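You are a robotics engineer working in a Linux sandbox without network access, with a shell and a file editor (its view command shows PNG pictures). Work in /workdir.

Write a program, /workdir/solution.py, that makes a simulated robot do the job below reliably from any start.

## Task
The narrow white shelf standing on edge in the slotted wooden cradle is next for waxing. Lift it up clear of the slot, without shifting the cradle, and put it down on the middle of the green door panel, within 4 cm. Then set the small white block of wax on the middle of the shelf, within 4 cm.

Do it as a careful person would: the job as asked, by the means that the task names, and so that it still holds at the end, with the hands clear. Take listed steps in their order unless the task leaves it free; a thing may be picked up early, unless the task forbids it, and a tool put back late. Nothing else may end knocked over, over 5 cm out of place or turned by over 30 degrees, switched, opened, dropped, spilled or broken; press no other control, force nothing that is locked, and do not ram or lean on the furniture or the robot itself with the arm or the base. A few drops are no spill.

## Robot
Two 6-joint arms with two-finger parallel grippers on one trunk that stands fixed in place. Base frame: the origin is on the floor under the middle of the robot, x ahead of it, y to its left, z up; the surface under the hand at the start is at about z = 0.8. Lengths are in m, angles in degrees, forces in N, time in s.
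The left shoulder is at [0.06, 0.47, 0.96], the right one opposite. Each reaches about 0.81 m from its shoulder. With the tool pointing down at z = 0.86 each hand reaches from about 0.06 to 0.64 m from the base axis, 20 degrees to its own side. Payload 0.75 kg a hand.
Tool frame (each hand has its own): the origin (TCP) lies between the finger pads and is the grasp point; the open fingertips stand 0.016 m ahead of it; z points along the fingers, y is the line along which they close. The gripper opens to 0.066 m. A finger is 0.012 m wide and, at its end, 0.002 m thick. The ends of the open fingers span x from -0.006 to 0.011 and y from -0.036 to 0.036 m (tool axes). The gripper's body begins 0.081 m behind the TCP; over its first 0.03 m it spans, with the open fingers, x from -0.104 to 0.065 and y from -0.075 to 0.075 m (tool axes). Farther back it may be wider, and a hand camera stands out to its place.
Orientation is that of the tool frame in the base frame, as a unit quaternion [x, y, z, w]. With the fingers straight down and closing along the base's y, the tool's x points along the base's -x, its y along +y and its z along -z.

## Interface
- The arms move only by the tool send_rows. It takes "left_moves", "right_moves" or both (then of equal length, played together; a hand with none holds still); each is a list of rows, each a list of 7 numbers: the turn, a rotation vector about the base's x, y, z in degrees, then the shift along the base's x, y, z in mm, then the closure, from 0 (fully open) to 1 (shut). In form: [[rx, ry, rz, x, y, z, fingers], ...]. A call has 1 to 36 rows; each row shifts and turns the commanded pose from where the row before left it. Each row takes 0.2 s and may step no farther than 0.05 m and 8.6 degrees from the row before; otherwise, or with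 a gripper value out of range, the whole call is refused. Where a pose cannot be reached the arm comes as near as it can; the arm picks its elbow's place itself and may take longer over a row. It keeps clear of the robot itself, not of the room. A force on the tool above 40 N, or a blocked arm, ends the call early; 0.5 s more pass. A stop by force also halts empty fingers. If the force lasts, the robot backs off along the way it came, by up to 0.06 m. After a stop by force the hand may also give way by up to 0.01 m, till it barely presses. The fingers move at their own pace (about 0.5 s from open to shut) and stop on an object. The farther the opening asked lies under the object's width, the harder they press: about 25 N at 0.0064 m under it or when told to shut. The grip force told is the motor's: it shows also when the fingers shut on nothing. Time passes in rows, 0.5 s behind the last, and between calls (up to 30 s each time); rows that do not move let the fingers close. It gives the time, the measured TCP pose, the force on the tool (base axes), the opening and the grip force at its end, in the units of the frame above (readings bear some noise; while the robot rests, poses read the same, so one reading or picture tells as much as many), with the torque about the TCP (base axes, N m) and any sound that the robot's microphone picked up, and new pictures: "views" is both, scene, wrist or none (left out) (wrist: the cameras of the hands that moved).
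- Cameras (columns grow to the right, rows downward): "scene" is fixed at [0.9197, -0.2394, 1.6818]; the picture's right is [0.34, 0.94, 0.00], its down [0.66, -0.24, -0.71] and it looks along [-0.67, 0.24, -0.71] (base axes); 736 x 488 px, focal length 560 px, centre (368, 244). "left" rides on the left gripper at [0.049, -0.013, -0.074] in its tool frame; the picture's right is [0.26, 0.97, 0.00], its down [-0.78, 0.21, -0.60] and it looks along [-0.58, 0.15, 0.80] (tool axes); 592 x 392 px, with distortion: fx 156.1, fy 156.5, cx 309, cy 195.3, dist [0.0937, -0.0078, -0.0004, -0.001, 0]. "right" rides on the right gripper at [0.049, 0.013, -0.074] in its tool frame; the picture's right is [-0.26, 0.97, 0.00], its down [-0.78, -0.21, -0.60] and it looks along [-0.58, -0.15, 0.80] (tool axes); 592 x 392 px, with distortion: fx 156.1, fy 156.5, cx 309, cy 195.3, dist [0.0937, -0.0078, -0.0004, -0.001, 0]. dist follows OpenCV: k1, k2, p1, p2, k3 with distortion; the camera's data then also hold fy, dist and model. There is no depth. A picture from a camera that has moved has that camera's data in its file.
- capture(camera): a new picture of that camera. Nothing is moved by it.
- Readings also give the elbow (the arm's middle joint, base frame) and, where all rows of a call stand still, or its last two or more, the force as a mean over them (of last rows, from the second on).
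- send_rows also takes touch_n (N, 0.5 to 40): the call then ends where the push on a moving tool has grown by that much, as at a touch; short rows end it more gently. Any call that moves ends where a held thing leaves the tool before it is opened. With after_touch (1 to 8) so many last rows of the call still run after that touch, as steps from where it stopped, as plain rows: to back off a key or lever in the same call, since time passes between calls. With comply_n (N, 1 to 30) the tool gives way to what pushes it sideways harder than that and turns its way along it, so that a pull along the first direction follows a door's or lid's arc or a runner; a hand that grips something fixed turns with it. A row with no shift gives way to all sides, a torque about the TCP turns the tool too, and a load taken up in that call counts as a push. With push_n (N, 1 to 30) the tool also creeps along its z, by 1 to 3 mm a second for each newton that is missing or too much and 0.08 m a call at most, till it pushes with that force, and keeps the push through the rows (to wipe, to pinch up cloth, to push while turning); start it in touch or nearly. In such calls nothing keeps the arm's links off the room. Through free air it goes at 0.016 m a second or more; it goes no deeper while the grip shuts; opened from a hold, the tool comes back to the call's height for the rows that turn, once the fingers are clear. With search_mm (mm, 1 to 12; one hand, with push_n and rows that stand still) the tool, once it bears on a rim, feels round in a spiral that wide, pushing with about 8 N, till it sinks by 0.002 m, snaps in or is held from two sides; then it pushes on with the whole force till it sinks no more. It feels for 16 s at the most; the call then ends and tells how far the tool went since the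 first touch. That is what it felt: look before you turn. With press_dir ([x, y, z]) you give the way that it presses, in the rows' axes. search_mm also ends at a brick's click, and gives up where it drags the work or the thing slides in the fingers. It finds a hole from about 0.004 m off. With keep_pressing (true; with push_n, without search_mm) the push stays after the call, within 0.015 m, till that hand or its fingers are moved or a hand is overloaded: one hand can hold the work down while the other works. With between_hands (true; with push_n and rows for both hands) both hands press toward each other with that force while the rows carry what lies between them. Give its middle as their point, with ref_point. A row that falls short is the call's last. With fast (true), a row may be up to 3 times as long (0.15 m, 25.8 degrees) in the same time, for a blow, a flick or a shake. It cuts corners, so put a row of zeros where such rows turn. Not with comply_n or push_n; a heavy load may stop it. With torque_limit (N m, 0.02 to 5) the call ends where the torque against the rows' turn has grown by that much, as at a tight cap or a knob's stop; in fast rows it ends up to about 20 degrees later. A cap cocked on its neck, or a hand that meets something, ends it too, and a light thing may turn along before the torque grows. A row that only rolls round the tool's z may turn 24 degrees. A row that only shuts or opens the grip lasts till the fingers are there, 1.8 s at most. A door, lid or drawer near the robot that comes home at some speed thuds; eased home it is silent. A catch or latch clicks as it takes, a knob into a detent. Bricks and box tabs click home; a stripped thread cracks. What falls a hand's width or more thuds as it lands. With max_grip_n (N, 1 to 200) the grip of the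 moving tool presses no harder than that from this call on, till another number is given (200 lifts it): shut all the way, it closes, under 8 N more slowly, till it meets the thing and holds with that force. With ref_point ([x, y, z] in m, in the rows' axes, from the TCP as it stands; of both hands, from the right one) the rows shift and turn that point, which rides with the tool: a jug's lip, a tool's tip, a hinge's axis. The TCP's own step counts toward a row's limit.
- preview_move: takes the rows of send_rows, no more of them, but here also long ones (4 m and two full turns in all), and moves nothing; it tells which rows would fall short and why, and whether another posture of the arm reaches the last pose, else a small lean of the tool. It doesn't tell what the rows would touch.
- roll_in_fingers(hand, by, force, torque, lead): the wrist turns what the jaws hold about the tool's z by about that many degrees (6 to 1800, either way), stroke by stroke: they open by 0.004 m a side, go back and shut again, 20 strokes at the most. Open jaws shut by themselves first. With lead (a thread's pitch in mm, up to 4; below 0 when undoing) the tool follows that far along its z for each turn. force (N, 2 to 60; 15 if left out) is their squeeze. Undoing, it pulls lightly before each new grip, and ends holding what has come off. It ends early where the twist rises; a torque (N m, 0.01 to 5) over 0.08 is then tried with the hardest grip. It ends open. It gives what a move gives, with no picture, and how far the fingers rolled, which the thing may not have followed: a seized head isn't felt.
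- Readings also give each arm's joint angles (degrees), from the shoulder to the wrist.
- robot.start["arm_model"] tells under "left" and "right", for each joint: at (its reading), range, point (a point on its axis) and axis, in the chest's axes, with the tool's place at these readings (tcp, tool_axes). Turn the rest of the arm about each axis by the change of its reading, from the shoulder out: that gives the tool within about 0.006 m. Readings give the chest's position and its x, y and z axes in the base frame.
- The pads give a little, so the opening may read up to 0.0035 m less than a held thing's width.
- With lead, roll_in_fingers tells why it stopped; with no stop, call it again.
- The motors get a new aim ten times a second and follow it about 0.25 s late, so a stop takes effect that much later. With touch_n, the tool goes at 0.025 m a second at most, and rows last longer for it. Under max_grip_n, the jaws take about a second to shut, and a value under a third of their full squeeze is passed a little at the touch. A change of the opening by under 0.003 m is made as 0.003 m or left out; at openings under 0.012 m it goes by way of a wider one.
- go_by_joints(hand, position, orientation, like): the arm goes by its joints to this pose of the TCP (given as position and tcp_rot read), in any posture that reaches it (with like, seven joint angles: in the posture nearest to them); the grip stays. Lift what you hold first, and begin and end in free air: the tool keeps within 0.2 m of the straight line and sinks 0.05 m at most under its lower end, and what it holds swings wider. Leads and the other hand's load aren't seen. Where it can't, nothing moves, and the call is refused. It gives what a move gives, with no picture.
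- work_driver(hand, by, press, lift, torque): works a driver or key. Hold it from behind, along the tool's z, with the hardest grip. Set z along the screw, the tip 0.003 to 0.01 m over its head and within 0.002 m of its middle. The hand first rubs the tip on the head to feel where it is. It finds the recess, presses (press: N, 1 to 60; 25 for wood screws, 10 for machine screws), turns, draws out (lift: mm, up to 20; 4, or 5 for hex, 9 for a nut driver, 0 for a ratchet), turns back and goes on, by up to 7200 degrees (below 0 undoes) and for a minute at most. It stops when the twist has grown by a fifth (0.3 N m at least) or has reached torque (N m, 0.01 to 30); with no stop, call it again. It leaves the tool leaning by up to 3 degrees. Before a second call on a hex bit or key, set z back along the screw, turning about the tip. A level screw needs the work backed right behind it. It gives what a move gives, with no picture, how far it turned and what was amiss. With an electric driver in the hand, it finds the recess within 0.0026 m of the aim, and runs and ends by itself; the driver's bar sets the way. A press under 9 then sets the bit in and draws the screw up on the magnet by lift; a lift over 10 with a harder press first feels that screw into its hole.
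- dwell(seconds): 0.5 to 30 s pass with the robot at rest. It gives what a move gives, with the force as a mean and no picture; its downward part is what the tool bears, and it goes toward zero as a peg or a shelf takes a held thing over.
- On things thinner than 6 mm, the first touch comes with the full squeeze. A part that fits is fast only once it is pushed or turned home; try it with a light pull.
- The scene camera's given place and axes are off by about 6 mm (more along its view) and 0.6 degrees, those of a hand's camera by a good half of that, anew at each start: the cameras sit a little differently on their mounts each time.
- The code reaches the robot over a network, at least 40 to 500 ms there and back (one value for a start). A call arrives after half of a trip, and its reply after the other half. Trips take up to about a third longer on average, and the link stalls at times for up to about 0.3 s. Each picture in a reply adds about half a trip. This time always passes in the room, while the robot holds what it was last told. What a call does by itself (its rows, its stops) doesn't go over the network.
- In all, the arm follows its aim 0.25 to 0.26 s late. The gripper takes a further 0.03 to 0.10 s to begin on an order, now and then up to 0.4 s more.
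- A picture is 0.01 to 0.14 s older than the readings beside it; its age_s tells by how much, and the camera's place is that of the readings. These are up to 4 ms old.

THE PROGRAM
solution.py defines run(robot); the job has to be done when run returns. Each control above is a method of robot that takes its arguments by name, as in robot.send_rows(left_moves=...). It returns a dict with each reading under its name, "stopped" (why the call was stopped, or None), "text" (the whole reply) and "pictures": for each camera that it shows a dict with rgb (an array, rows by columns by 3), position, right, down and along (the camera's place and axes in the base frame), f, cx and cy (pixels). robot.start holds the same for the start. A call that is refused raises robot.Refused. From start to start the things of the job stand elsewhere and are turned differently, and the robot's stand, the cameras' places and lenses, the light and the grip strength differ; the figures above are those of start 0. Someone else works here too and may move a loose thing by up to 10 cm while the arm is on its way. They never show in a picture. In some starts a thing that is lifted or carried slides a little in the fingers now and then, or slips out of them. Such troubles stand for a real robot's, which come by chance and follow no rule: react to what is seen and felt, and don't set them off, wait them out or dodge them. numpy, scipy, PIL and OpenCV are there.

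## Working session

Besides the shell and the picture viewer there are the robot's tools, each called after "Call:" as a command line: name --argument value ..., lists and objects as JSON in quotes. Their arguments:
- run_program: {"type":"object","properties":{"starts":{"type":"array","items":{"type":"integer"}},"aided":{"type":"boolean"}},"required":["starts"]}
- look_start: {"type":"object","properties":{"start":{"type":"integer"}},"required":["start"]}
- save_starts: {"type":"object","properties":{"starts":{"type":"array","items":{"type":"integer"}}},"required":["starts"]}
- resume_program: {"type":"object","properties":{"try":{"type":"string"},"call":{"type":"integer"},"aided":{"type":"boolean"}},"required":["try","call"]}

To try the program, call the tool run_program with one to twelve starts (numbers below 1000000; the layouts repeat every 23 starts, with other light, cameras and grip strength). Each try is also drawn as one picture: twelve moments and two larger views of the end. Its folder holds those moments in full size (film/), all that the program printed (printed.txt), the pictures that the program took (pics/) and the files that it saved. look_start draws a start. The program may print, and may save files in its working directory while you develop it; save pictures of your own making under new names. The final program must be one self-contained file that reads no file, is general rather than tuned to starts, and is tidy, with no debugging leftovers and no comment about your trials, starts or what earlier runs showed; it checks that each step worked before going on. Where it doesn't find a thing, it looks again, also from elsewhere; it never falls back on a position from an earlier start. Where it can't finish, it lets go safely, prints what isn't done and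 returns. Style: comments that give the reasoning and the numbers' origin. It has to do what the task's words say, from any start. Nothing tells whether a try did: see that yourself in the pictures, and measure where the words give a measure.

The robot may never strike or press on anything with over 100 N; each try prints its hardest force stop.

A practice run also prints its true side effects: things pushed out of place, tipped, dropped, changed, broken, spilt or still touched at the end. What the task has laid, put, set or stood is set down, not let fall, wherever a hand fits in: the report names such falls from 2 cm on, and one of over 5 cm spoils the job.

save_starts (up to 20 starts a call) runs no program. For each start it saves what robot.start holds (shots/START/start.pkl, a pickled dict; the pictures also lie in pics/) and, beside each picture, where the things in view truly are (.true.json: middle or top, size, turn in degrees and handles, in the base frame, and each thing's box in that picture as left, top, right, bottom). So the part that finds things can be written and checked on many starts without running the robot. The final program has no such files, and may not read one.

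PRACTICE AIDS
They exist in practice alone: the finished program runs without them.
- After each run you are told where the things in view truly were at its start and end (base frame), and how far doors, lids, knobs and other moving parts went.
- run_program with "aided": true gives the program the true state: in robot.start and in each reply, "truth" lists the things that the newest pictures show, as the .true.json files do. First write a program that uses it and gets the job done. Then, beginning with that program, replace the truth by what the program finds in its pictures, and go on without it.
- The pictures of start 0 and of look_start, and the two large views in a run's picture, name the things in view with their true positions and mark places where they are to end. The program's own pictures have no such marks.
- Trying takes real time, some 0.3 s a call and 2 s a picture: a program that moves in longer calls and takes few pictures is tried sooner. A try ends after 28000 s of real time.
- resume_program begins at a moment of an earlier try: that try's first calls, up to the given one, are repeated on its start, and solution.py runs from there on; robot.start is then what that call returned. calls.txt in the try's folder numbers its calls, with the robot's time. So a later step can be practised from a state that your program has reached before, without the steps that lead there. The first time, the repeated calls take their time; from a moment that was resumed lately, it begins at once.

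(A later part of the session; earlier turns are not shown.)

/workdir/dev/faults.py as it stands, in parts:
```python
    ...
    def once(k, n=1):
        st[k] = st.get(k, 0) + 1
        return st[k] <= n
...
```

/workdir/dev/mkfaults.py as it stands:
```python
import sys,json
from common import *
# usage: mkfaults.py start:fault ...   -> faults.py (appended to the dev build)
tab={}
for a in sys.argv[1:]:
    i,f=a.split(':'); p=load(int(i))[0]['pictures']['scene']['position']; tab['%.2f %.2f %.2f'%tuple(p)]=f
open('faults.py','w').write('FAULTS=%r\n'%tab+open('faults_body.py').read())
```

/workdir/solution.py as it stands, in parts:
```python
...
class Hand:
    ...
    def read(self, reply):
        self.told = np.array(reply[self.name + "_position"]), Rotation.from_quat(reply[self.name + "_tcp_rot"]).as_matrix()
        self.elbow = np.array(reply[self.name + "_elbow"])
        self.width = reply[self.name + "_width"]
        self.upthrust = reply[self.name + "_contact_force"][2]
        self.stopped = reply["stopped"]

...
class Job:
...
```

```bash
cd /workdir && sed -n 420,800p dev/main.py
```

```text
        tries.append((score - 0.001 * pitch ** 2, drift.value, found, score))   # small angles are likelier
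    _, value, found, score = max(tries, key=lambda one: one[0])
    drift.set(value)
    return found, score


def around(point, radius):
    return point[:2] - radius, point[:2] + radius


def track(views, box, hidden_by=(), least=0.5):
    """The box as it was, unless the views show it clearly better elsewhere: things get moved by 10 cm."""
    needed = max(1.25 * likeness(views, box, hidden_by), least)
    if needed > 0.9:
        return box
    found, score = find(views, box, around(box.centre, 0.12), 0.012, np.arange(-48, 49, 6), hidden_by)
    note("track", box, needed / 1.25, found, score)
    return found if score > needed else box


# ---------------------------------------------------------------- the arms

SHOULDER = {"left": np.array([0.06, 0.47, 0.96]), "right": np.array([0.06, -0.47, 0.96])}
# From the arm model: the links, and the wrist's distance behind the TCP. The arm is straight at
# 0.606 m from shoulder to wrist; REACH leaves room for corrections.
UPPER_ARM, FOREARM, HAND, REACH = 0.306, 0.3, 0.2, 0.58
# From the gripper's data: its widest opening, a finger's width, and how far the tips stand ahead of the TCP.
OPENING, FINGERTIP, TIP_AHEAD = 0.066, 0.012, 0.016
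# On the way down the joints' friction alone reads as up to 9 N upward; more is a thing beneath.
BEARING = 11.0
# Points on the outside of the open gripper (tool axes): fingers, body and wrist.
HULL = np.array([[x, side * y, z] for side in (-1, 1) for xs, y, z in [
    ((-0.006, 0.011), 0.036, 0.016), ((-0.01, 0.012), 0.046, -0.008), ((-0.015, 0.014), 0.056, -0.032),
    ((-0.02, 0.016), 0.066, -0.056), ((-0.03, 0.02), 0.075, -0.081), ((-0.104, 0.065), 0.04, -0.081),
    ((-0.104, 0.065), 0.075, -0.111), ((-0.05, 0.05), 0.05, -0.2)] for x in xs])


class Unfinished(Exception):
    """The job can't go on."""


def posture_cost(name, position, axes):
    """0 for an easy pose; 1 for each centimetre out of reach and for each 10 degrees of awkward wrist."""
    arm = position - HAND * axes[:, 2] - SHOULDER[name]
    span = np.linalg.norm(arm)
    # The elbow is up, so the forearm dips below the line from shoulder to wrist.
    dip = np.arccos(min(1.0, (FOREARM ** 2 + span ** 2 - UPPER_ARM ** 2) / (2 * FOREARM * span)))
    forearm = turn(bearing(arm) * UP) @ turn([0, np.degrees(np.arccos(arm[2] / span) + dip), 0])
    x, y, z = (forearm.T @ axes).T
    bend = np.degrees(np.arccos(np.clip(z[2], -1, 1)))
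    roll = max(abs(bearing(z)), abs(bearing([-x[2], y[2]])))
    # The wrist's two rolls end at 175 degrees, and with a straight wrist they spin for the smallest turn.
    return max(0.0, span - REACH) / 0.01 + max(0.0, 20 - bend) / 10 + max(0.0, roll - 145) / 10


def clearance(position, axes, obstacles):
    return min(box.distance(position + HULL @ axes.T).min() for box in obstacles)


def pointing(direction, tilt):
    """Tool axes with the fingers tilted from straight down toward a compass direction, closing
    across it, and the camera behind them."""
    return turn(direction * UP) @ turn([0, 180 - tilt, 0])


def link(start, end):
    """A box round one of the arm's links."""
    along = (end - start) / np.linalg.norm(end - start)
    side = heading(bearing(along) + 90)
    return Box((start + end) / 2, np.column_stack([along, side, np.cross(along, side)]), [FOREARM + 0.06, 0.07, 0.07])


class Hand:
    """One arm. Poses are true ones, as far as its drift is known."""

    def __init__(self, robot, name):
        self.robot, self.name = robot, name
        self.closure = 0.0
        self.forget_drift()
        self.read(robot.start)

    def forget_drift(self):
        """The drift holds only near the posture where it was seen."""
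        self.drift = Drift(4, 3.5)

    def read(self, reply):
        self.told = np.array(reply[self.name + "_position"]), Rotation.from_quat(reply[self.name + "_tcp_rot"]).as_matrix()
        self.elbow = np.array(reply[self.name + "_elbow"])
        self.width = reply[self.name + "_width"]
        self.upthrust = reply[self.name + "_contact_force"][2]
        self.stopped = reply["stopped"]

    @property
    def pose(self):
        return self.told[0] + self.drift.shift, self.drift.twist @ self.told[1]

    @property
    def bulk(self):
        """Boxes round the fingers, the gripper's body, the housing that stands out from it, and the two links."""
        position, axes = self.told
        return [Box(position + axes @ [0, 0, -0.035], axes, [0.04, self.width + 0.04, 0.11]),
                Box(position + axes @ [0.01, 0, -0.15], axes, [0.11, 0.14, 0.15]),
                Box(position + axes @ [-0.085, 0, -0.125], axes, [0.09, 0.07, 0.09]),
                link(position - HAND * axes[:, 2], self.elbow), link(self.elbow, SHOULDER[self.name])]

    def send(self, rows, **options):
        for first in range(0, len(rows), 36):
            part = [[float(value) for value in row] for row in rows[first:first + 36]]
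            self.read(self.robot.send_rows(**{self.name + "_moves": part}, **options))
            if self.stopped:
                break

    def follow(self, poses, pace, **options):
        """Goes through the poses in straight lines at pace m a row; a degree counts as 5 mm."""
        rows, (here, facing) = [], self.pose
        for position, axes in poses:
            shift, twist = position - here, self.drift.twist.T @ rotvec(axes @ facing.T)
            count = int(max(np.linalg.norm(shift), 0.005 * np.linalg.norm(twist)) / pace) + 1
            rows += [[*twist / count, *shift * 1000 / count, self.closure]] * count
            here, facing = position, axes
        self.send(rows, **options)

    def miss(self, position, axes):
        """How far the hand is from a pose; a degree counts as 2 mm, as at the foot of a held shelf."""
        here, facing = self.pose
        return max(np.linalg.norm(position - here), 0.002 * np.linalg.norm(rotvec(axes @ facing.T)))

    def move(self, position, axes, pace=0.03, within=0.01, tries=4):
        """The soft joints leave the hand up to 3 cm short, so what is missing is sent again."""
        for _ in range(tries):
            self.follow([(position, axes)], pace)
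            if self.stopped or self.miss(position, axes) < within:
                break
        return self.miss(position, axes)

    def creep(self, position, axes, stride, within=0.003, slack=0.02):
        """Goes along a straight line near things. A joint that has to turn back starts some degrees late,
        which would swing the hand by centimetres; so each short step is aimed anew from where the hand is.
        In the last slack of the way it also ends where the hand bears on something."""
        start = self.pose[0]
        length = np.linalg.norm(position - start) + 1e-9
        way, done = (position - start) / length, 0.0
        for _ in range(int(1.5 * length / stride) + 6):
            self.follow([(start + min(done + stride, length) * way, axes)], 0.008)
            before, done = done, (self.pose[0] - start) @ way
            bears = self.upthrust > BEARING and done - before < stride / 2 and length - done < slack
            if self.stopped or bears or self.miss(position, axes) < within:
                break
        return self.miss(position, axes)

    def travel(self, position, axes):
        """A long move through free air. Friction alone can stop it by force, so it is tried twice."""
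        self.forget_drift()
        if self.move(position, axes) > 0.03 and self.move(position, axes) > 0.03:
            raise Unfinished(f"the {self.name} arm did not get to its place ({self.stopped or 'out of reach'})")

    def grip(self, width, rows=1):
        """Takes the fingers to this width (0: shut with full force), the more slowly the more rows."""
        start = 1 - self.width / OPENING if width > 0 else 1.0
        self.closure = 1 - width / OPENING
        steps = np.linspace(np.clip(start, 0, 1), self.closure, rows + 1)[1:]
        self.send([[0] * 6 + [closure] for closure in steps])

    def holds(self, width):
        """The pads give, so the opening reads up to 3.5 mm under the thing's width."""
        return self.closure == 1 and width - 0.006 < self.width < width + 0.004

    def look(self, screens=()):
        return View(self.robot.capture(camera=self.name)["pictures"][self.name], self.drift, screens, self.told)


# ---------------------------------------------------------------- plans

# The shelf is taken by its faces at the middle of its upper edge, DEPTH down. The hand leans
# LEAN along the shelf, which brings the wrist nearer to the shoulder when the shelf is laid.
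DEPTH, LEAN = 0.025, 25
SHELF_GRIP = np.array([0, BOARD.size[1] / 2 - DEPTH, 0]), turn([0, 0, -LEAN]) @ turn([90, 0, 0])
# The shelf's foot is set on the door with the shelf SLOPE from level: as flat as the gripper's
# body allows. The lower finger then lets its raised edge down.
# As that finger opens it takes the shelf SKID ahead with it.
SLOPE, SKID = 35, 0.02


def carried(box, grip):
    """The pose of a hand that has the box in this grip (its pose in the box's axes)."""
    return box.centre + box.axes @ grip[0], box.axes @ grip[1]


def held(box, grip, pose):
    """The box in this grip of a hand at this pose."""
    axes = pose[1] @ grip[1].T
    return box.at(pose[0] - axes @ grip[0], axes)


def grip_of(box, pose):
    return box.axes.T @ (pose[0] - box.centre), box.axes.T @ pose[1]


def gap_to_plate(box):
    return box.centre[0] - box.extent[0] - PLATE.centre[0] - PLATE.extent[0]


def place_on(door, yaw):
    """Where the shelf is to lie: on the door's middle, or up to 18 mm beyond if a corner would come near the plate."""
    shelf = BOARD.at(door.centre + UP * (door.size[2] + BOARD.size[2]) / 2, turn(yaw * UP))
    shelf.centre[0] += np.clip(0.03 - gap_to_plate(shelf), 0, 0.018)
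    return shelf


class Laying:
    """One way to lay the shelf on the door. Its foot points along ahead; side is +1 or -1 as the
    hand leans to the left or the right of that."""

    def __init__(self, door, direction, side):
        self.direction, self.side = direction, side
        self.ahead = heading(direction)
        along = heading(direction + 90 * side)
        self.flat = place_on(door, direction + 90)
        # Where it is let go: turned up about the far lower edge.
        foot = self.flat.centre + self.ahead * BOARD.size[1] / 2 - UP * BOARD.size[2] / 2
        raise_it = turn(SLOPE * np.cross(UP, self.ahead))
        axes = np.column_stack([along, -self.ahead, np.cross(along, -self.ahead)])
        self.sloped = BOARD.at(foot + raise_it @ (self.flat.centre - foot) - SKID * self.ahead, raise_it @ axes)

    def way_out(self, position, grip=SHELF_GRIP):
        """From where the fingers open: down till the lower one is 5 mm over the door, then back.
        The nearer to its edge they hold the shelf, the higher up they start."""
        low = position - (0.016 + 0.35 * (grip[0][1] - SHELF_GRIP[0][1])) * UP
        return low, low - 0.05 * self.ahead + 0.004 * UP

    def cost(self, door, obstacles):
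        position, axes = carried(self.sloped, SHELF_GRIP)
        stations = [position + 0.05 * UP, position, *self.way_out(position)]
        room = min(clearance(station, axes, obstacles) for station in stations)
        return (max(posture_cost("left", station, axes) for station in stations) + max(0.0, 0.015 - room) / 0.01
                + max(0.0, 0.018 - gap_to_plate(self.flat)) / 0.005 + apart(self.flat.centre, door.centre) / 0.03
                + abs(wrap(self.flat.yaw - door.yaw, 180)) / 30)


def plan_laying(door, obstacles):
    """The shelf goes in line with the door, or as nearly as the left arm can. Its foot points away
    from the shoulder, and the hand turns by less than a half turn from where it takes the shelf."""
    away = bearing(door.centre - SHOULDER["left"])
    directions = door.yaw + 90 + np.arange(0, 360, 5)
    ways = [Laying(door, direction, side) for direction in directions if abs(wrap(direction - away)) < 80
            for side in (1, -1) if abs(wrap(direction + 90 * side - 90)) < 115]
    return min(ways, key=lambda way: way.cost(door, obstacles))


def wax_grip_point(wax):
    """Level with its top if it lies flat, which leaves the fingertips 8 mm over the ground."""
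    return wax.centre + UP * (max(0.024, wax.size[2] - 0.01) - wax.size[2] / 2)


def outward(name, position, tilt):
    """The easiest tool axes with this tilt: pointing away from the shoulder."""
    return pointing(bearing(position - SHOULDER[name]), tilt)


def easiest_hand(positions):
    """The hand that reaches all these positions with the least tilt, and its axes."""
    _, name, tilt = min((max(posture_cost(name, p, outward(name, positions[0], tilt)) for p in positions) + tilt / 40, name, tilt)
                        for name in SHOULDER for tilt in range(0, 45, 5))
    return name, outward(name, positions[0], tilt)


def plan_wax(wax, goal, obstacles, failed):
    """The hand, the direction and tilt of its fingers, and whether it reaches over the goal too.
    The same tilt serves to take and to set down, so that the wax stays level.
    failed lists hands and directions that were tried on the wax where it lies now."""
    position, over_goal = wax_grip_point(wax), goal + 0.085 * UP
    plans = []
    for name, quarter, tilt in itertools.product(SHOULDER, range(4), range(0, 45, 5)):
        direction = wax.yaw + 90 * quarter
        swivel = abs(wrap(direction - bearing(position - SHOULDER[name])))
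        if swivel > 120:
            continue
        axes = pointing(direction, tilt)
        taking = max(posture_cost(name, position + lift * UP, axes) for lift in (0, 0.06))
        setting = posture_cost(name, over_goal, outward(name, goal, tilt))
        reaches = setting < 0.5
        cramped = max(0.0, 0.015 - clearance(position, axes, obstacles)) / 0.003
        # Across its narrow side the fingers have 13 mm to spare, across the wide one 8 mm.
        cost = 2 * taking + cramped + (setting if reaches else 3) + tilt / 40 + 0.5 * (quarter % 2) + swivel / 200
        cost += sum(name == hand and abs(wrap(direction - tried)) < 45 for hand, tried in failed)
        plans.append((cost, name, direction, tilt, reaches))
    return min(plans)[1:]


# ---------------------------------------------------------------- the job

# Where the hands wait, at least 14 cm over the tallest thing: ahead of the shoulder, or swung in over the plate.
CLEAR_Z = 1.1
RESTS = {"left": np.array([[0.3, 0.46, CLEAR_Z], [0.14, 0.3, CLEAR_Z]]),
         "right": np.array([[0.3, -0.46, CLEAR_Z], [0.14, -0.3, CLEAR_Z]])}
# Places from which they overlook the table; past its fingers a camera sees a strip 25 cm deep.
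OVERLOOKS = [("left", np.array([0.28, 0.22, 1.07])), ("right", np.array([0.28, -0.12, 1.07])),
             ("left", np.array([0.42, 0.15, 1.07]))]
# The task allows 4 cm. What is measured as more than CENTRED off is put right, which leaves room
# for the error of the measurement and for a shift when the wax is set down.
ALLOWED, CENTRED = 0.04, 0.027


def find_held_shelf(views, expected):
    """The hand's drift and sliding in the fingers shift and turn it by more than one fit reaches."""
    guesses = [expected.at(expected.centre + expected.axes @ shift, expected.axes @ turn(angle * UP))
               for shift, angle in [([0, 0, 0], 0), ([0.025, 0, 0], 0), ([-0.025, 0, 0], 0), ([0, 0.02, 0], 0),
                                    ([0, -0.02, 0], 0), ([0, 0, 0], 12), ([0, 0, 0], -12)]]
    boards = [fit(views, [guess], [IN_HAND], WIDE[1:])[0] for guess in guesses]
    note("   guesses", [likeness(views, board) for board in boards])
    return max(((board, likeness(views, board)) for board in boards), key=lambda pair: pair[1])


class Job:
    def __init__(self, robot):
        self.robot = robot
        self.hands = {name: Hand(robot, name) for name in SHOULDER}
        self.left, self.right = self.hands.values()
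        self.scene_drift = Drift(6, 0.6)
        self.watching = False   # whether the right hand is at its lookout over the door
        self.door = None
        self.cradle = []
        self.shelf = None       # once it lies on the door
        self.wax = None         # as last seen, while it is not in a hand
        self.grips = []         # where and how a hand has gone for the wax

    # ---- looking

    def scene(self, reply=None):
        reply = reply or self.robot.capture(camera="scene")
        return View(reply["pictures"]["scene"], self.scene_drift, self.left.bulk + self.right.bulk)

    def views(self):
        return [self.scene(), self.right.look(self.left.bulk)] if self.watching else [self.scene()]

    def go(self, hand, position, axes):
        self.watching &= hand is not self.right
        hand.travel(position, axes)

    def rest(self, hand):
        """Takes the hand to the resting place that is farther from the scene camera's line of sight."""
        camera = self.robot.start["pictures"]["scene"]
        position = max(RESTS[hand.name], key=lambda p: np.linalg.norm(np.cross(p - camera["position"], camera["along"])))
        self.go(hand, position, outward(hand.name, position, 0))

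    def watch(self):
        """Gives fresh views of the door. The right hand looks from beside and above, clear of its own
        fingers and of the shelf's way; on arriving, it learns its drift from the door and what is on it."""
        if self.watching:
            return self.views()
        position = self.door.centre + [0.05, -0.22, 0.27]
        z = self.door.centre - [0.03, 0, 0] - position
        y = np.cross(z, [-1, 0, 0])
        axes = np.column_stack([np.cross(y, z), y, z])
        self.right.travel(position, axes / np.linalg.norm(axes, axis=0))
        self.watching = True
        views = self.views()
        boards = [track(views[:1], self.shelf)] if self.shelf else []
        self.door = track(views[:1], self.door, boards)
        if self.scene_drift.settled:
            fit(views, [self.door, *boards], [FIXED] + [ON_TABLE] * len(boards), WIDE)
        else:
            # The two cameras first disagree by up to 2 cm, enough to take one edge for another.
            # So each finds the door by itself, and only then do they share out the difference.
            door, = fit(views[1:], [self.door], [ON_TABLE], WIDE)
            self.scene_drift.set(np.concatenate([(door.centre - self.door.centre) * 1000, np.zeros(3)]))
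            self.door, = fit(views, [door], [ON_TABLE], NARROW[2:] * 2)
        note("watch", self.door, [likeness([v], self.door, boards) for v in views], self.scene_drift.value, self.right.drift.value)
        for view in views:
            view.drift.settle()
        return views

    def locate(self, name, finder, views):
        """Gives what finder finds in the views. Failing that, it looks again with the hands out of
        the way, and then from above with each of them."""
        found = finder(views)
        if not found:
            for hand in self.hands.values():
                self.rest(hand)
            found = finder([self.scene()])
        for side, position in OVERLOOKS:
```

```bash
cd /workdir && sed -n 800,1164p dev/main.py
```

```text
        for side, position in OVERLOOKS:
            if not found:
                hand = self.hands[side]
                self.go(hand, position, pointing(0, 10))
                found = finder([hand.look()]) or finder([self.scene()])
                self.rest(hand)
        if not found:
            raise Unfinished(f"the {name} can't be found")
        return found

    @staticmethod
    def find_door(views):
        door, score = find(views, DOOR, BENCH, 0.015, np.arange(0, 180, 6))
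        note("door", door, score)
        return door if score > 0.4 else None

    @staticmethod
    def find_standing_shelf(views):
        # Its faces take on the colour of the wood round them, so only about half its edges show.
        shelf, score = find(views, STANDING, BENCH, 0.01, np.arange(0, 180, 4))
        note("shelf", shelf, score)
        return shelf if score > 0.33 else None

    def find_lying_shelf(self, views):
        fit(views, [self.door], [FIXED], WIDE)   # a view from a new place learns its drift
        shelf, score = find(views, place_on(self.door, 0), around(self.door.centre, 0.13), 0.012, np.arange(0, 180, 5))
        note("flat", shelf, score)
        return shelf if score > 0.5 else None

    # ---- the shelf

    def take_shelf(self, shelf, behind):
        """Lines the left hand up with the shelf and grips it. The light cradle would follow any error, so
        the hand looks three times on its way down, first from behind the grip by this much. All looks are
        fitted together, and what differs from the scene camera's finding is mostly the hand's drift."""
        hand, cradle = self.left, cradle_of(shelf)
        position, axes = carried(shelf, SHELF_GRIP)
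        hand.travel(position + 0.13 * UP + behind * shelf.axes[:, 0], axes)
        if apart(track([self.scene()], shelf, least=0.35).centre, shelf.centre) > 0.03:
            return False
        # A hand tells the shelf's lengthwise place less well than the scene camera, so it searches across it.
        window = around(shelf.centre, np.abs(shelf.axes[:2]) @ [0.001, 0, 0.05])
        views = [hand.look()]
        seen, score = find_anew(views, shelf, window, 0.004, np.arange(-10, 11, 2), cradle, spread=SIDEWAYS)
        note("wrist shelf", seen, score)
        if score < 0.3:
            return False
        seen, = fit(views, [shelf], [IN_SLOT], NARROW[1:], cradle, starts=[seen])
        for height, least in ((0.06, 0.4), (0.012, 0.12)):   # close by, the strip's edges are dim and blurred
            position, axes = carried(seen, SHELF_GRIP)
            miss = hand.move(position + height * UP, axes, 0.02, 0.003, 6)
            views.append(hand.look())
            seen, = fit(views, [shelf], [IN_SLOT], WIDE, cradle, starts=[seen])
            score = likeness(views[-1:], seen, cradle)
            note("near shelf", seen, score, miss, hand.drift.value)
            if miss > 0.008 or score < least:
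                return False
        self.cradle = cradle
        position, axes = carried(seen, SHELF_GRIP)
        miss = hand.move(position, axes, 0.01, 0.0012, 6)
        note("at shelf", miss, (hand.pose[0] - position) * 1000)
        if miss > 0.01 or abs((hand.pose[0] - position) @ seen.axes[:, 2]) > 0.004:
            return False
        hand.grip(0)
        return hand.holds(BOARD.size[2])

    def lift_shelf(self):
        """Draws the shelf straight up out of the slot, which is 42 mm deep, and then higher."""
        hand = self.left
        position, axes = hand.pose
        miss = hand.creep(position + 0.06 * UP, axes, 0.007, 0.006)
        note("lift", miss)
        if not hand.holds(BOARD.size[2]):
            return False
        if miss > 0.015:
            raise Unfinished("the shelf is stuck in its slot")
        hand.move(position + 0.12 * UP, axes, 0.015, 0.015)
        return hand.holds(BOARD.size[2])

    def carry_shelf(self, way, grip):
        """Takes the shelf to 7 cm over the door. It turns about the vertical and about its length
        alone, so that neither end dips."""
        hand = self.left
        hand.forget_drift()
        for _ in range(3):   # friction alone can stop a long move by force
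            start, facing = hand.pose
            end, axes = carried(way.sloped, grip)
            end = end + 0.07 * UP
            swing = wrap(way.sloped.yaw - held(BOARD, grip, hand.pose).yaw) * UP
            roll = rotvec(turn(-swing) @ axes @ facing.T)
            hand.follow([(start + s * (end - start), turn(s * swing) @ turn(s * roll) @ facing)
                         for s in (0.25, 0.5, 0.75, 1)], 0.02)
            if not hand.holds(BOARD.size[2]):
                return False
            if hand.miss(end, axes) < 0.02:
                break
        if hand.miss(end, axes) > 0.04:
            raise Unfinished("the left arm did not get the shelf over the door panel")
        return True

    def lower_shelf(self):
        """Carries the held shelf to the door and lays it down. Twice on the way down it measures
        where the shelf hangs, which takes in the hand's drift and any sliding in the fingers."""
        hand, grip = self.left, SHELF_GRIP
        way, heights = None, []
        for _ in range(8):
            if not heights:
                way, heights = plan_laying(self.door, [PLATE, *self.cradle]), [0.02, -0.003]
                if not self.carry_shelf(way, grip):
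                    return False
            views = self.views()
            board, score = find_held_shelf(views, held(BOARD, grip, hand.pose))
            if score > 0.4:
                grip = grip_of(board, hand.pose)
            door, self.door = self.door, track(views, self.door, [board])
            note("held", self.door, board, score, likeness(views, self.door, [board]), grip[0] * 1000, rotvec(grip[1] @ SHELF_GRIP[1].T))
            if apart(door.centre, self.door.centre) > 0.015:
                heights = []
                continue
            way = Laying(self.door, way.direction, way.side)
            position, axes = carried(way.sloped, grip)
            miss = hand.creep(position + heights.pop(0) * UP, axes, 0.015, 0.004)
            note("lower", miss)
            if not hand.holds(BOARD.size[2]):
                return False
            if not heights:
                break
        else:
            raise Unfinished("the door panel does not stay in one place")
        self.release_shelf(*way.way_out(hand.pose[0], grip))
        return True

    def release_shelf(self, low, out):
        """Opened slowly, the lower finger stays under the shelf and lets it down gently."""
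        hand = self.left
        hand.grip(OPENING, rows=12)
        axes = hand.pose[1]
        hand.creep(low, axes, 0.01, 0.004)
        for rise in (0, 0.006, 0.012):   # a finger that rubs on the door sticks there
            if hand.creep(out + rise * UP, axes, 0.012, 0.004, 0) < 0.012:
                break
        hand.move(out + 0.14 * UP, axes, within=0.03)
        self.rest(hand)

    def back_off(self, hand):
        """Opens the fingers, draws them back the way they point, and goes up and away."""
        if hand.closure:
            hand.grip(OPENING)
        position, axes = hand.pose
        position = position - 0.04 * axes[:, 2] + 0.01 * UP
        hand.creep(position, axes, 0.02, 0.015)
        hand.move(position + 0.07 * UP, axes, within=0.03)
        self.rest(hand)

    def lay_shelf(self):
        views = self.watch()
        # From above its near end the strip shows in full against the wood; a new try looks from elsewhere.
        for behind in (0.15, 0.1, 0.05, 0.15, 0.1):
            shelf = self.locate("shelf", self.find_standing_shelf, views)
            if not self.watching:
                self.watch()
            if self.take_shelf(shelf, behind) and self.lift_shelf() and self.lower_shelf():
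                return
            self.back_off(self.left)
            views = self.watch()
            # A shelf that slipped out is back in its slot, or lies on the door.
            if self.find_lying_shelf(views):
                return
        raise Unfinished("the shelf could not be carried to the door panel")

    def measure_shelf(self):
        """Finds the shelf lying on the door, and the door under it. Gives the views."""
        views = self.watch()
        self.shelf = self.locate("shelf on the door panel", self.find_lying_shelf, views)
        self.door = track(views, self.door, [self.shelf])
        note("measured", self.door, self.shelf, apart(self.door.centre, self.shelf.centre), likeness(views, self.door, [self.shelf]))
        return views

    def push_shelf(self):
        """Slides the shelf toward its place, lengthwise or across, whichever is farther off. The shut
        fingertips push 7 mm over the door, on the middle of its side or as near to that as the wax allows."""
        shelf = self.shelf
        off = (place_on(self.door, shelf.yaw).centre - shelf.centre) @ shelf.axes[:, :2]
        k = np.abs(off).argmax()
        way = np.sign(off[k]) * shelf.axes[:, k]
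        starts = [shelf.centre - (shelf.size[k] / 2 + FINGERTIP / 2 + 0.02) * way + aside * shelf.axes[:, 1 - k]
                  for aside in (0, 0.015, -0.015, 0.03, -0.03)]
        start = max(starts, key=lambda point: min(self.wax.distance(point), 0.018)) if self.wax else starts[0]
        end = start + (0.02 + abs(off[k])) * way
        name, axes = easiest_hand([start + 0.08 * UP, end])
        start, end = (tip - 0.001 * UP - TIP_AHEAD * axes[:, 2] for tip in (start, end))
        hand = self.hands[name]
        self.go(hand, start + 0.07 * UP, axes)
        views = [hand.look()]
        fit(views, [self.door, shelf], [FIXED, FIXED], WIDE)
        note("draw", name, likeness(views, shelf), hand.drift.value)
        hand.grip(0)
        if hand.creep(start, axes, 0.015, slack=0.04) < 0.006:
            miss = hand.creep(end, axes, 0.01, slack=0)
            note("pushed", miss)
            hand.creep(end - 0.012 * way, axes, 0.012, 0.005, 0)
        hand.creep(hand.pose[0] + 0.04 * UP, axes, 0.02, 0.015)
        self.back_off(hand)

    # ---- the wax

    def find_wax(self, views):
        """The wax on the shelf, else on the door or the table. Once dropped it may lie on any side."""
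        shelf, door = self.shelf, self.door
        fit(views, [shelf], [FIXED], WIDE)
        for view in views:
            view.mark_plain(shelf)
        # The hands reach 0.64 m from the base; the white pots stand beyond that.
        grounds = [(shelf.top, "plain", 0.2, lambda c: shelf.covers(c, -0.01)),
                   (TABLE_Z, "white", 0.55, lambda c: ~door.covers(c, 0.01) & ~shelf.covers(c, 0.015) & (np.hypot(*c.T[:2]) < 0.64)),
                   (door.top, "white", 0.45, lambda c: door.covers(c, 0.01) & ~shelf.covers(c, 0.015))]
        for height, colour, least, allowed in grounds:
            found = []
            for order, handicap in (([0, 1, 2], 0), ([0, 2, 1], 0.08), ([1, 2, 0], 0.08)):
                box = Box([0, 0, height + WAX_SIZE[order[2]] / 2], LEVEL, WAX_SIZE[order], colour)
                wax, score = find(views, box, BENCH, 0.006, np.arange(0, 180, 15), [shelf, *self.cradle[:1]], allowed)
                found.append((score - handicap, wax))
            note("wax", colour, found)
            score, wax = max(found, key=lambda pair: pair[0])
            if score > least:
                return wax
        return None

    def take_wax(self, hand, wax, direction, tilt):
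        """Nears the wax along the fingers, where the camera keeps it in view, and grips it. Gives how high
        the hand reads over the wax's foot, or None where the wax is no longer there or slips out."""
        swivel, views = direction - wax.yaw, []

        def grip_pose(back):
            axes = pointing(wax.yaw + swivel, tilt)
            return wax_grip_point(wax) - back * axes[:, 2], axes

        # How far back the hand looks, how far off the wax may then be, and the least likeness.
        for back, leeway, least in ((0.11, 0.04, 0.4), (0.06, 0.02, 0.35), (0.03, 0.012, 0.3)):
            if not views:
                self.go(hand, *grip_pose(back))
            elif hand.creep(*grip_pose(back), 0.025, 0.004, 0) > 0.012:
                return None
            views.append(hand.look())
            finder = find_anew if len(views) == 1 else find
            if wax.colour == "plain":   # here the shelf tells the drift, and the edges are fainter
                fit(views, [self.shelf], [FIXED], WIDE)
                views[-1].mark_plain(self.shelf)
                finder, least = find, 0.6 * least
            wax, score = finder(views[-1:], wax, around(wax.centre, leeway), leeway / 10, np.arange(-20, 21, 5), self.cradle)
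            note("wrist wax", back, wax, score)
            if score < least:
                return None
            if len(views) > 1:
                wax, = fit(views, [wax], [ON_TABLE], WIDE[2:], self.cradle)
            note("   fitted", wax, likeness(views[-1:], wax), hand.drift.value)
        miss = hand.creep(*grip_pose(0), 0.012)
        note("at wax", miss)
        if miss > 0.01:
            return None
        hand.grip(0)
        width = wax.size[0 if abs(wrap(swivel, 180)) > 45 else 1] + 0.002
        if not hand.holds(width):
            return None
        self.wax, (position, axes) = None, hand.pose
        height = hand.told[0][2] - wax.top + wax.size[2]
        hand.creep(position + 0.02 * UP, axes, 0.01, 0.008)
        hand.move(position + 0.11 * UP, axes, 0.02, 0.02)
        return height if hand.holds(width) else None

    @staticmethod
    def set_down_wax(hand, position, tilt):
        """position is the TCP's. The fingers open only when the wax stands."""
        axes, width = outward(hand.name, position, tilt), hand.width
        hand.travel(position + 0.085 * UP, axes)
        for height, stride in ((0.025, 0.025), (-0.002, 0.01)):
            if hand.holds(width):
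                miss = hand.creep(position + height * UP, axes, stride, 0.004)
                note("set", miss, hand.upthrust)
        if hand.holds(width) and miss > 0.02:
            raise Unfinished("the wax could not be lowered to its place")

    def handover_place(self, hand, wax, tilt, obstacles):
        """A free place on the table for the other hand to take the wax from: as near to the shelf as
        this hand gets, and between the wax and the door, where the table is known to be."""
        places = [np.array([x, y, TABLE_Z]) for x in np.linspace(wax.centre[0], self.door.centre[0], 5)
                  for y in np.linspace(wax.centre[1], self.door.centre[1], 30)]
        for place in sorted(places, key=lambda p: apart(p, self.shelf.centre)):
            axes = outward(hand.name, place, tilt)
            if (min(box.distance(place) for box in obstacles) > 0.06 and clearance(place + 0.024 * UP, axes, obstacles) > 0.015
                    and posture_cost(hand.name, place + 0.085 * UP, axes) < 0.5):
                return place
        raise Unfinished("neither arm reaches both the wax and the shelf")

    def move_wax(self):
        wax, goal = self.wax, np.array([*self.shelf.centre[:2], self.shelf.top])
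        obstacles = [PLATE, *self.cradle] + [box for box in (self.door, self.shelf) if box.top > wax.top - wax.size[2] + 0.005]
        failed = [grip for place, grip in self.grips if apart(place, wax.centre) < 0.015]
        name, direction, tilt, reaches = plan_wax(wax, goal, obstacles, failed)
        self.grips.append((wax.centre, (name, direction)))
        note("plan", name, direction, tilt, reaches)
        hand = self.hands[name]
        if not reaches:
            goal = self.handover_place(hand, wax, tilt, obstacles)
        height = self.take_wax(hand, wax, direction, tilt)
        if height is not None:
            self.set_down_wax(hand, goal + height * UP, tilt)
        self.back_off(hand)

    # ---- the whole

    def shelf_within(self, distance):
        return self.shelf is not None and apart(self.shelf.centre, self.door.centre) < distance

    def shelf_placed(self):
        return self.shelf_within(CENTRED) or apart(self.shelf.centre, place_on(self.door, self.shelf.yaw).centre) < 0.014

    def wax_within(self, distance):
        return self.wax is not None and self.wax.colour == "plain" and apart(self.wax.centre, self.shelf.centre) < distance

    def do(self):
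        self.door = self.locate("door panel", self.find_door, [self.scene(self.robot.start)])
        self.lay_shelf()
        pushes, grips = 4, 7
        while True:   # each round first checks what the one before has done
            views = self.measure_shelf()
            if pushes and not self.shelf_placed():
                pushes -= 1
                self.wax = self.find_wax(views)
                self.push_shelf()
                continue
            if not self.shelf_within(ALLOWED):
                raise Unfinished("the shelf could not be pushed to the middle of the door panel")
            self.wax = self.locate("wax", self.find_wax, views)
            if self.wax_within(CENTRED) or not grips:
                return
            grips -= 1
            self.move_wax()

    def let_go(self):
        """Lowers what a hand still holds till it bears on something, opens slowly and clears away."""
        for hand in self.hands.values():
            position, axes = hand.pose
            if hand.closure and hand.width > 0.008:
                hand.creep(np.array([*position[:2], TABLE_Z + 0.02]), axes, 0.008, slack=1.0)
                hand.grip(OPENING, rows=12)
            if hand.pose[0][2] < CLEAR_Z - 0.06:
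                self.back_off(hand)


def note(*things):
    pass


def run(robot):
    job = Job(robot)
    for step in (job.do, job.let_go):
        try:
            step()
        except (Unfinished, robot.Refused) as reason:
            print(f"Stopped: {reason}.")
    if not job.shelf_within(ALLOWED):
        print("Not done: laying the shelf on the middle of the door panel.")
    if not job.wax_within(ALLOWED):
        print("Not done: setting the wax on the middle of the shelf.")
```

```bash
cd /workdir && cat dev/build.sh dev/tail.py dev/faults_body.py dev/summ.py; ls runs | tail -40
```

```text
cd /workdir/dev; cat main.py tail.py > ../solution.py
if [ $# -gt 0 ]; then python3 mkfaults.py "$@" && cat faults.py >> ../solution.py; fi
python3 -c "import ast;ast.parse(open('/workdir/solution.py').read())"


# ======== development harness
import pickle, sys, time, traceback
_out = []
TRACE = ()
def _fmt(x):
    if isinstance(x, Box):
        tilt = np.degrees(np.arcsin(np.clip(x.axes[2, :2], -1, 1)))
        return "<%.3f %.3f %.3f y%.1f t%.1f,%.1f>" % (*x.centre, x.yaw, *tilt)
    if isinstance(x, np.ndarray): return "[" + " ".join("%.1f" % v for v in x.ravel()) + "]"
    if isinstance(x, (float, np.floating)): return "%.4g" % x
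    if isinstance(x, (list, tuple)): return "(" + ", ".join(map(_fmt, x)) + ")"
    return str(x)
def note(*things):
    _out.append(" ".join(map(_fmt, things)))
class _Proxy:
    def __init__(s, robot):
        s.r = robot; s.start = robot.start; s.Refused = robot.Refused; s.log = [("start", robot.start)]; s.n = 0; s.th = {}
    def _call(s, name, kw):
        f = sys._getframe(2); names = []
        while f and len(names) < 12: names.append(f.f_code.co_name); f = f.f_back
        tag = next((n for n in names if n not in ("send", "follow", "move", "travel", "grip", "look", "views", "creep", "scene", "go")), "")
        if name == "send_rows" and tag in TRACE: kw["views"] = "scene"
        r = getattr(s.r, name)(**kw); s.n += 1; s.log.append((tag, dict(r, call=kw)))
        if r.get("stopped"): note("  !! STOP", s.n, tag, r["stopped"])
        if r.get("pictures") and "truth" in r:
            new = {t["name"]: (*t["centre"], t.get("yaw"), t.get("tilt")) for t in r["truth"] if t["name"] in ("narrow shelf", "small door", "wax block", "edging cradle") and "centre" in t}
            ch = {k: v for k, v in new.items() if s.th.get(k) != v}; s.th.update(new)
            if ch: _out.append("      T%d %s" % (s.n, " ".join("%s%s" % (k.split()[k != "wax block"], list(v)) for k, v in ch.items())))
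        if name == "send_rows":
            h = "left" if "left_moves" in kw else "right"
            _out.append("        #%d %s %s t%.0f p%s w%.4f F%s" % (s.n, tag, h, r["t"], r[h + "_position"], r[h + "_width"], r[h + "_contact_force"]))
        return r
    def __getattr__(s, name): return lambda **kw: s._call(name, kw)
_run = run
def run(robot):
    p = _Proxy(robot)
    try: _run(p)
    except Exception:
        note(traceback.format_exc()); print("EXCEPTION")
    finally:
        open("my.txt", "w").write("\n".join(_out) + "\n"); pickle.dump(p.log, open("log.pkl", "wb"))
_run2 = run
def run(robot):
    faults = FAULTS.get('%.2f %.2f %.2f' % tuple(robot.start['pictures']['scene']['position']), '').split(',')
    note("FAULT", faults); G = globals(); st = {}
    def once(k, n=1):
        st[k] = st.get(k, 0) + 1
        return st[k] <= n
    for f in faults:
        k, *arg = f.split('='); arg = [float(x) for x in arg[0].split('/')] if arg else []
        if k == 'lay':   # lay the shelf off the middle: ahead, along (cm)
            oi = Laying.__init__; ol = Job.lower_shelf
            def init(s, door, d, side, oi=oi, arg=arg):
                oi(s, door, d, side)
                if st.get('laying'): s.sloped.centre += (arg[0] * s.ahead + arg[1] * heading(d + 90)) / 100
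            def low(s, ol=ol):
                st['laying'] = 1; r = ol(s); st['laying'] = 0; return r
            Laying.__init__ = init; Job.lower_shelf = low
        if k == 'set':   # set the wax off the middle (cm, base axes)
            o = Job.set_down_wax
            Job.set_down_wax = staticmethod(lambda h, p, t, *a, o=o, arg=arg: o(h, p + (np.array([*arg, 0]) / 100 if once('set') else 0), t, *a))
        if k == 'drop':  # open the fingers at this share of the way, this high (cm)
            o = Job.set_down_wax
            def sd(h, p, t, *a, o=o, arg=arg):
                if not once('drop'): return o(h, p, t, *a)
                q, R = h.pose; q = q + arg[0] * (p - q); q[2] = p[2] + arg[1] / 100
                h.move(q, turn(arg[2] * R[:, 0]) @ R if len(arg) > 2 else R); h.grip(OPENING)
            Job.set_down_wax = staticmethod(sd)
        if k == 'blind':  # the scene camera finds nothing at first
            o = Job.locate
            def loc(s, name, finder, views, o=o):
                def f2(v):
                    r = finder(v); note("  look", name, len(v), bool(v[0].fingers), r)
                    return r if v[0].fingers and not once('b' + name, int(arg[0])) or st.get('done' + name) else None
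                try: return o(s, name, f2, views)
                except Unfinished: return finder([s.scene()])
                finally: st['done' + name] = 1
            Job.locate = loc
        if k == 'hand':
            o = plan_wax
            G['plan_wax'] = lambda *a, o=o: (*o(*a)[:3], False) if once('hand') else o(*a)
        if k == 'door':
            o = Job.lift_shelf
            def lf(s, o=o, arg=arg):
                if once('door'): s.door = s.door.moved(np.array([arg[0] * 10, arg[1] * 10, 0, 0, 0, arg[2]]))
                return o(s)
            Job.lift_shelf = lf
        if k == 'slip':
            o = Job.lift_shelf
            def lf(s, o=o, arg=arg):
                if not once('slip'): return o(s)
                p, R = s.left.pose; s.left.creep(p + arg[0] / 100 * UP, R, .007, .006); s.left.grip(0.03); s.left.creep(p + .07 * UP, R, .01, .006); s.left.grip(0)
                return s.left.holds(BOARD.size[2])
            Job.lift_shelf = lf
        if k == 'quit':
            n = ['carry_shelf', 'take_wax'][int(arg[0])]; o = getattr(Job, n)
            def q(s, *a, o=o): o(s, *a); raise Unfinished("test")
            setattr(Job, n, q)
    _run2(robot)
import sys,re,glob,os,pickle,numpy as np
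for run in sys.argv[1:]:
    L=open(run+'/my.txt').read().split('\n'); o=[]
    for l in L:
        t=re.sub(r'<[^>]*>','',l).split()
        if not t: continue
        f=lambda x:'%.2f'%float(x.strip('(),'))
        if t[0]=='door': o.append('D'+f(t[1]))
        elif t[0]=='watch': o.append('W'+f(t[1])+'/'+f(t[2]))
        elif t[0]=='shelf': o.append('S'+f(t[-1]))
        elif t[:2]==['wrist','shelf']: o.append('s'+f(t[-1]))
        elif t[:2]==['near','shelf']: o.append('n'+f(t[2]))
        elif t[0]=='held': o.append('H'+f(t[1])+'/'+f(t[2])+'/y'+t[4])
        elif t[0]=='flat': o.append('F'+f(t[-1]))
        elif t[0]=='measured': o.append('M%.0f/'%(float(t[1])*1000)+f(t[2]))
        elif t[0]=='wax': o.append('X'+t[1][0]+'/'.join(f(x) for x in re.findall(r'\((-?[\d.e-]+),',l)))
        elif t[:2]==['wrist','wax']: o.append('w'+f(t[-1]))
        elif t[0]=='plan': o.append('['+t[1][0]+t[3]+']')
        elif t[0]=='!!': o.append('STOP')
        elif t[0]=='draw': o.append('DRAW')
        elif t[0]=='Traceback': o.append('EXC')
    fz=max((float(m.group(1)),l.split()[0]+l.split()[1]) for l in L for m in [re.search(r'F\[.*, (.*)\]',l)] if m)
    print(os.path.basename(run),' '.join(o),'Fz',fz,open(run+'/printed.txt').read().strip())
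010_start24
010_start25
010_start6
010_start8
011_start1
011_start17
011_start20
011_start26
011_start27
011_start28
011_start29
011_start30
011_start31
011_start32
011_start33
011_start9
012_start40
012_start41
012_start42
012_start43
012_start44
012_start45
012_start46
012_start47
012_start48
012_start49
012_start50
012_start51
013_start40
013_start42
013_start44
013_start52
013_start53
013_start54
013_start55
013_start56
013_start57
013_start58
013_start59
013_start60
```

```bash
cd /workdir && cat dev/mkfaults.py; head -3 runs/011_start*/my.txt | grep -E "==>|FAULT"; python3 dev/summ.py runs/013*
```

```text
import sys,json
from common import *
# usage: mkfaults.py start:fault ...   -> faults.py (appended to the dev build)
tab={}
for a in sys.argv[1:]:
    i,f=a.split(':'); p=load(int(i))[0]['pictures']['scene']['position']; tab['%.2f %.2f %.2f'%tuple(p)]=f
open('faults.py','w').write('FAULTS=%r\n'%tab+open('faults_body.py').read())
==> runs/011_start1/my.txt <==
FAULT (lay=0/4.5)
==> runs/011_start17/my.txt <==
FAULT (blind=0)
==> runs/011_start20/my.txt <==
FAULT (hand)
==> runs/011_start26/my.txt <==
FAULT (lay=-3/-3)
==> runs/011_start27/my.txt <==
FAULT (lay=5.5/0)
==> runs/011_start28/my.txt <==
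FAULT (set=3/6)
==> runs/011_start29/my.txt <==
FAULT (set=0/-8)
==> runs/011_start30/my.txt <==
FAULT (drop=0.55/5/40)
==> runs/011_start31/my.txt <==
FAULT (lay=0/-6, set=-3/0)
==> runs/011_start32/my.txt <==
FAULT (drop=0/8/70)
==> runs/011_start33/my.txt <==
FAULT (hand)
==> runs/011_start9/my.txt <==
FAULT (none)
013_start40 D0.90 W0.96/0.94 S0.51 s0.66 n0.78 n0.59 H0.92/0.92/y46.4 H0.88/0.78/y46.4 F0.86 M15/0.69 Xp0.00/-0.08/-0.08 Xw0.82/0.37/0.35 [r20] w0.75 w0.73 w0.61 W0.66/0.62 F0.75 M17/0.69 Xp0.56/0.31/0.26 Fz (16.7, '#90set_down_wax') 
013_start42 D0.95 W0.94/0.92 S0.56 s0.60 n0.85 n0.57 H0.86/0.91/y30.4 H0.85/0.81/y39.7 F0.82 M5/0.79 Xp0.00/-0.08/-0.08 Xw0.77/0.45/0.35 [r25] w0.72 w0.53 w0.62 W0.77/0.74 F0.80 M4/0.81 Xp0.52/0.29/0.27 Fz (21.8, '#83set_down_wax') 
013_start44 D0.77 W0.91/0.90 S0.57 s0.64 n0.82 n0.47 H0.91/0.90/y24.4 H0.85/0.70/y25.9 F0.82 M24/0.58 Xp0.00/-0.08/-0.08 Xw0.63/0.46/0.34 [l15] w0.71 w0.71 w0.00 F0.85 M24/0.58 Xp0.00/-0.08/-0.08 Xw0.73/0.49/0.43 [l0] w0.72 w0.72 w0.74 F0.88 M24/0.58 Xp0.41/0.38/0.28 Fz (15.1, '#91set_down_wax') 
013_start52 D0.93 W0.95/0.93 S0.53 s0.69 n0.88 n0.52 H0.84/0.93/y37.9 H0.87/0.88/y36.7 F0.87 M12/0.68 Xp0.00/-0.08/-0.08 Xw0.84/0.32/0.49 [l25] w0.79 w0.77 w0.71 F0.87 M13/0.68 Xp0.53/0.29/0.24 Fz (12.2, '#87set_down_wax') 
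013_start53 D0.90 W0.96/0.92 S0.53 s0.66 n0.81 n0.49 H0.85/0.92/y38.0 H0.90/0.82/y37.2 F0.85 M6/0.93 Xp0.00/-0.08/-0.08 Xw0.85/0.37/0.39 [r30] w0.78 w0.69 w0.75 W0.92/0.84 F0.89 M7/0.94 Xp0.52/0.33/0.27 Fz (14.6, '#79set_down_wax') 
013_start54 D0.93 W0.92/0.91 S0.53 s0.60 n0.86 n0.63 H0.90/0.90/y31.9 H0.90/0.87/y35.4 F0.83 M10/0.83 Xp0.00/-0.08/-0.08 Xw0.81/0.46/0.41 [r30] w0.72 w0.69 w0.61 W0.80/0.81 F0.90 M10/0.84 Xp0.50/0.36/0.33 Fz (15.2, '#85set_down_wax') 
013_start55 D0.88 W0.91/0.82 S0.54 s0.53 n0.79 n0.77 H0.71/0.87/y41.1 H0.80/0.82/y48.6 F0.82 M16/0.75 Xp0.00/-0.08/-0.08 Xw0.79/0.54/0.42 [l10] w0.79 w0.78 w0.78 STOP F0.81 M16/0.76 Xp0.00/-0.08/-0.08 Xw0.78/0.51/0.40 [l10] w0.71 w0.64 w0.68 F0.81 M16/0.76 Xp0.56/0.34/0.33 Fz (10.3, '#69take_wax') 
013_start56 D0.96 W0.96/0.93 S0.66 s0.64 n0.87 n0.78 H0.90/0.95/y14.2 H0.80/0.82/y15.3 F0.86 M10/0.95 Xp0.07/-0.02/-0.04 Xw0.81/0.53/0.35 [l20] w0.79 w0.73 w0.69 F0.85 M10/0.95 Xp0.70/0.44/0.39 Fz (8.4, '#82set_down_wax') 
013_start57 D0.89 W0.89/0.89 S0.48 s0.66 n0.88 n0.46 H0.89/0.87/y44.1 H0.90/0.79/y44.0 F0.85 M8/0.70 Xp0.09/0.03/0.01 Xw0.72/0.40/0.42 [l25] w0.78 w0.81 w0.67 F0.85 M9/0.71 Xp0.59/0.36/0.33 Fz (11.1, '#82set_down_wax') 
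013_start58 D0.61 W0.59/0.90 S0.69 s0.65 n0.82 n0.34 H0.78/0.68/y52.8 H0.75/0.64/y50.7 F0.78 M9/0.59 Xp0.00/-0.08/-0.08 Xw0.75/0.38/0.43 [l20] w0.63 w0.09 F0.78 M9/0.59 Xp0.00/-0.08/-0.08 Xw0.76/0.36/0.42 [l20] w0.64 w0.49 w0.53 STOP F0.78 M9/0.59 Xp0.00/-0.08/-0.08 Xw0.78/0.37/0.28 [l20] w0.59 w0.51 w0.53 F0.78 M10/0.60 Xp0.57/0.31/0.24 Fz (14.0, '#121back_off') 
013_start59 D0.84 W0.89/0.93 S0.48 s0.62 n0.81 n0.82 H0.77/0.81/y27.1 H0.81/0.77/y27.7 F0.88 M21/0.79 Xp0.00/-0.08/-0.08 Xw0.75/0.47/0.34 [r0] w0.77 w0.76 w0.80 W0.76/0.78 F0.90 M20/0.79 Xp0.49/0.38/0.24 Fz (18.5, '#83set_down_wax') 
013_start60 D0.89 W0.90/0.91 S0.52 s0.70 n0.91 n0.49 H0.78/0.88/y47.9 H0.83/0.79/y47.8 F0.85 M5/0.69 Xp0.00/-0.08/-0.08 Xw0.82/0.50/0.43 [r5] w0.78 w0.75 w0.70 W0.60/0.78 F0.87 M5/0.70 Xp0.49/0.25/0.20 Fz (13.1, '#87set_down_wax') 
```

```bash
cd /workdir && python3 - <<'E'
p='dev/faults_body.py'
s=open(p).read()
s=s.replace("""        if k == 'quit':""","""        if k == 'retry':   # the first tries at the shelf are given up before the grip
            o = Job.take_shelf
            def ts(s, shelf, behind, o=o, arg=arg):
                if not once('retry', int(arg[0])): return o(s, shelf, behind)
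                g = s.left.grip; s.left.grip = lambda *a, **k: None
                try: o(s, shelf, behind)
                finally: del s.left.grip
                return False
            Job.take_shelf = ts
        if k == 'quit':""")
open(p,'w').write(s)
E
sh dev/build.sh 1:lay=0/4.5 26:lay=-3/-3 27:lay=5.5/0 34:retry=2 35:retry=2 36:retry=1 37:slip=2 38:lay=0/-5 39:lay=-4/0 && tail -5 solution.py && head -c 600 dev/faults.py
```

```text
        if k == 'quit':
            n = ['carry_shelf', 'take_wax'][int(arg[0])]; o = getattr(Job, n)
            def q(s, *a, o=o): o(s, *a); raise Unfinished("test")
            setattr(Job, n, q)
    _run2(robot)
FAULTS={'0.53 0.51 1.65': 'lay=0/4.5', '-0.16 0.41 1.60': 'lay=-3/-3', '0.81 0.08 1.65': 'lay=5.5/0', '0.83 -0.50 1.60': 'retry=2', '0.81 -0.74 1.56': 'retry=2', '0.73 -0.57 1.44': 'retry=1', '0.80 -0.51 1.43': 'slip=2', '0.78 -0.32 1.59': 'lay=0/-5', '0.90 -0.48 1.60': 'lay=-4/0'}
_run2 = run
def run(robot):
    faults = FAULTS.get('%.2f %.2f %.2f' % tuple(robot.start['pictures']['scene']['position']), '').split(',')
    note("FAULT", faults); G = globals(); st = {}
    def once(k, n=1):
        st[k] = st.get(k, 0) + 1
        return st[k] <= n
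    for f in faults:
        k, *arg = f.split(
```

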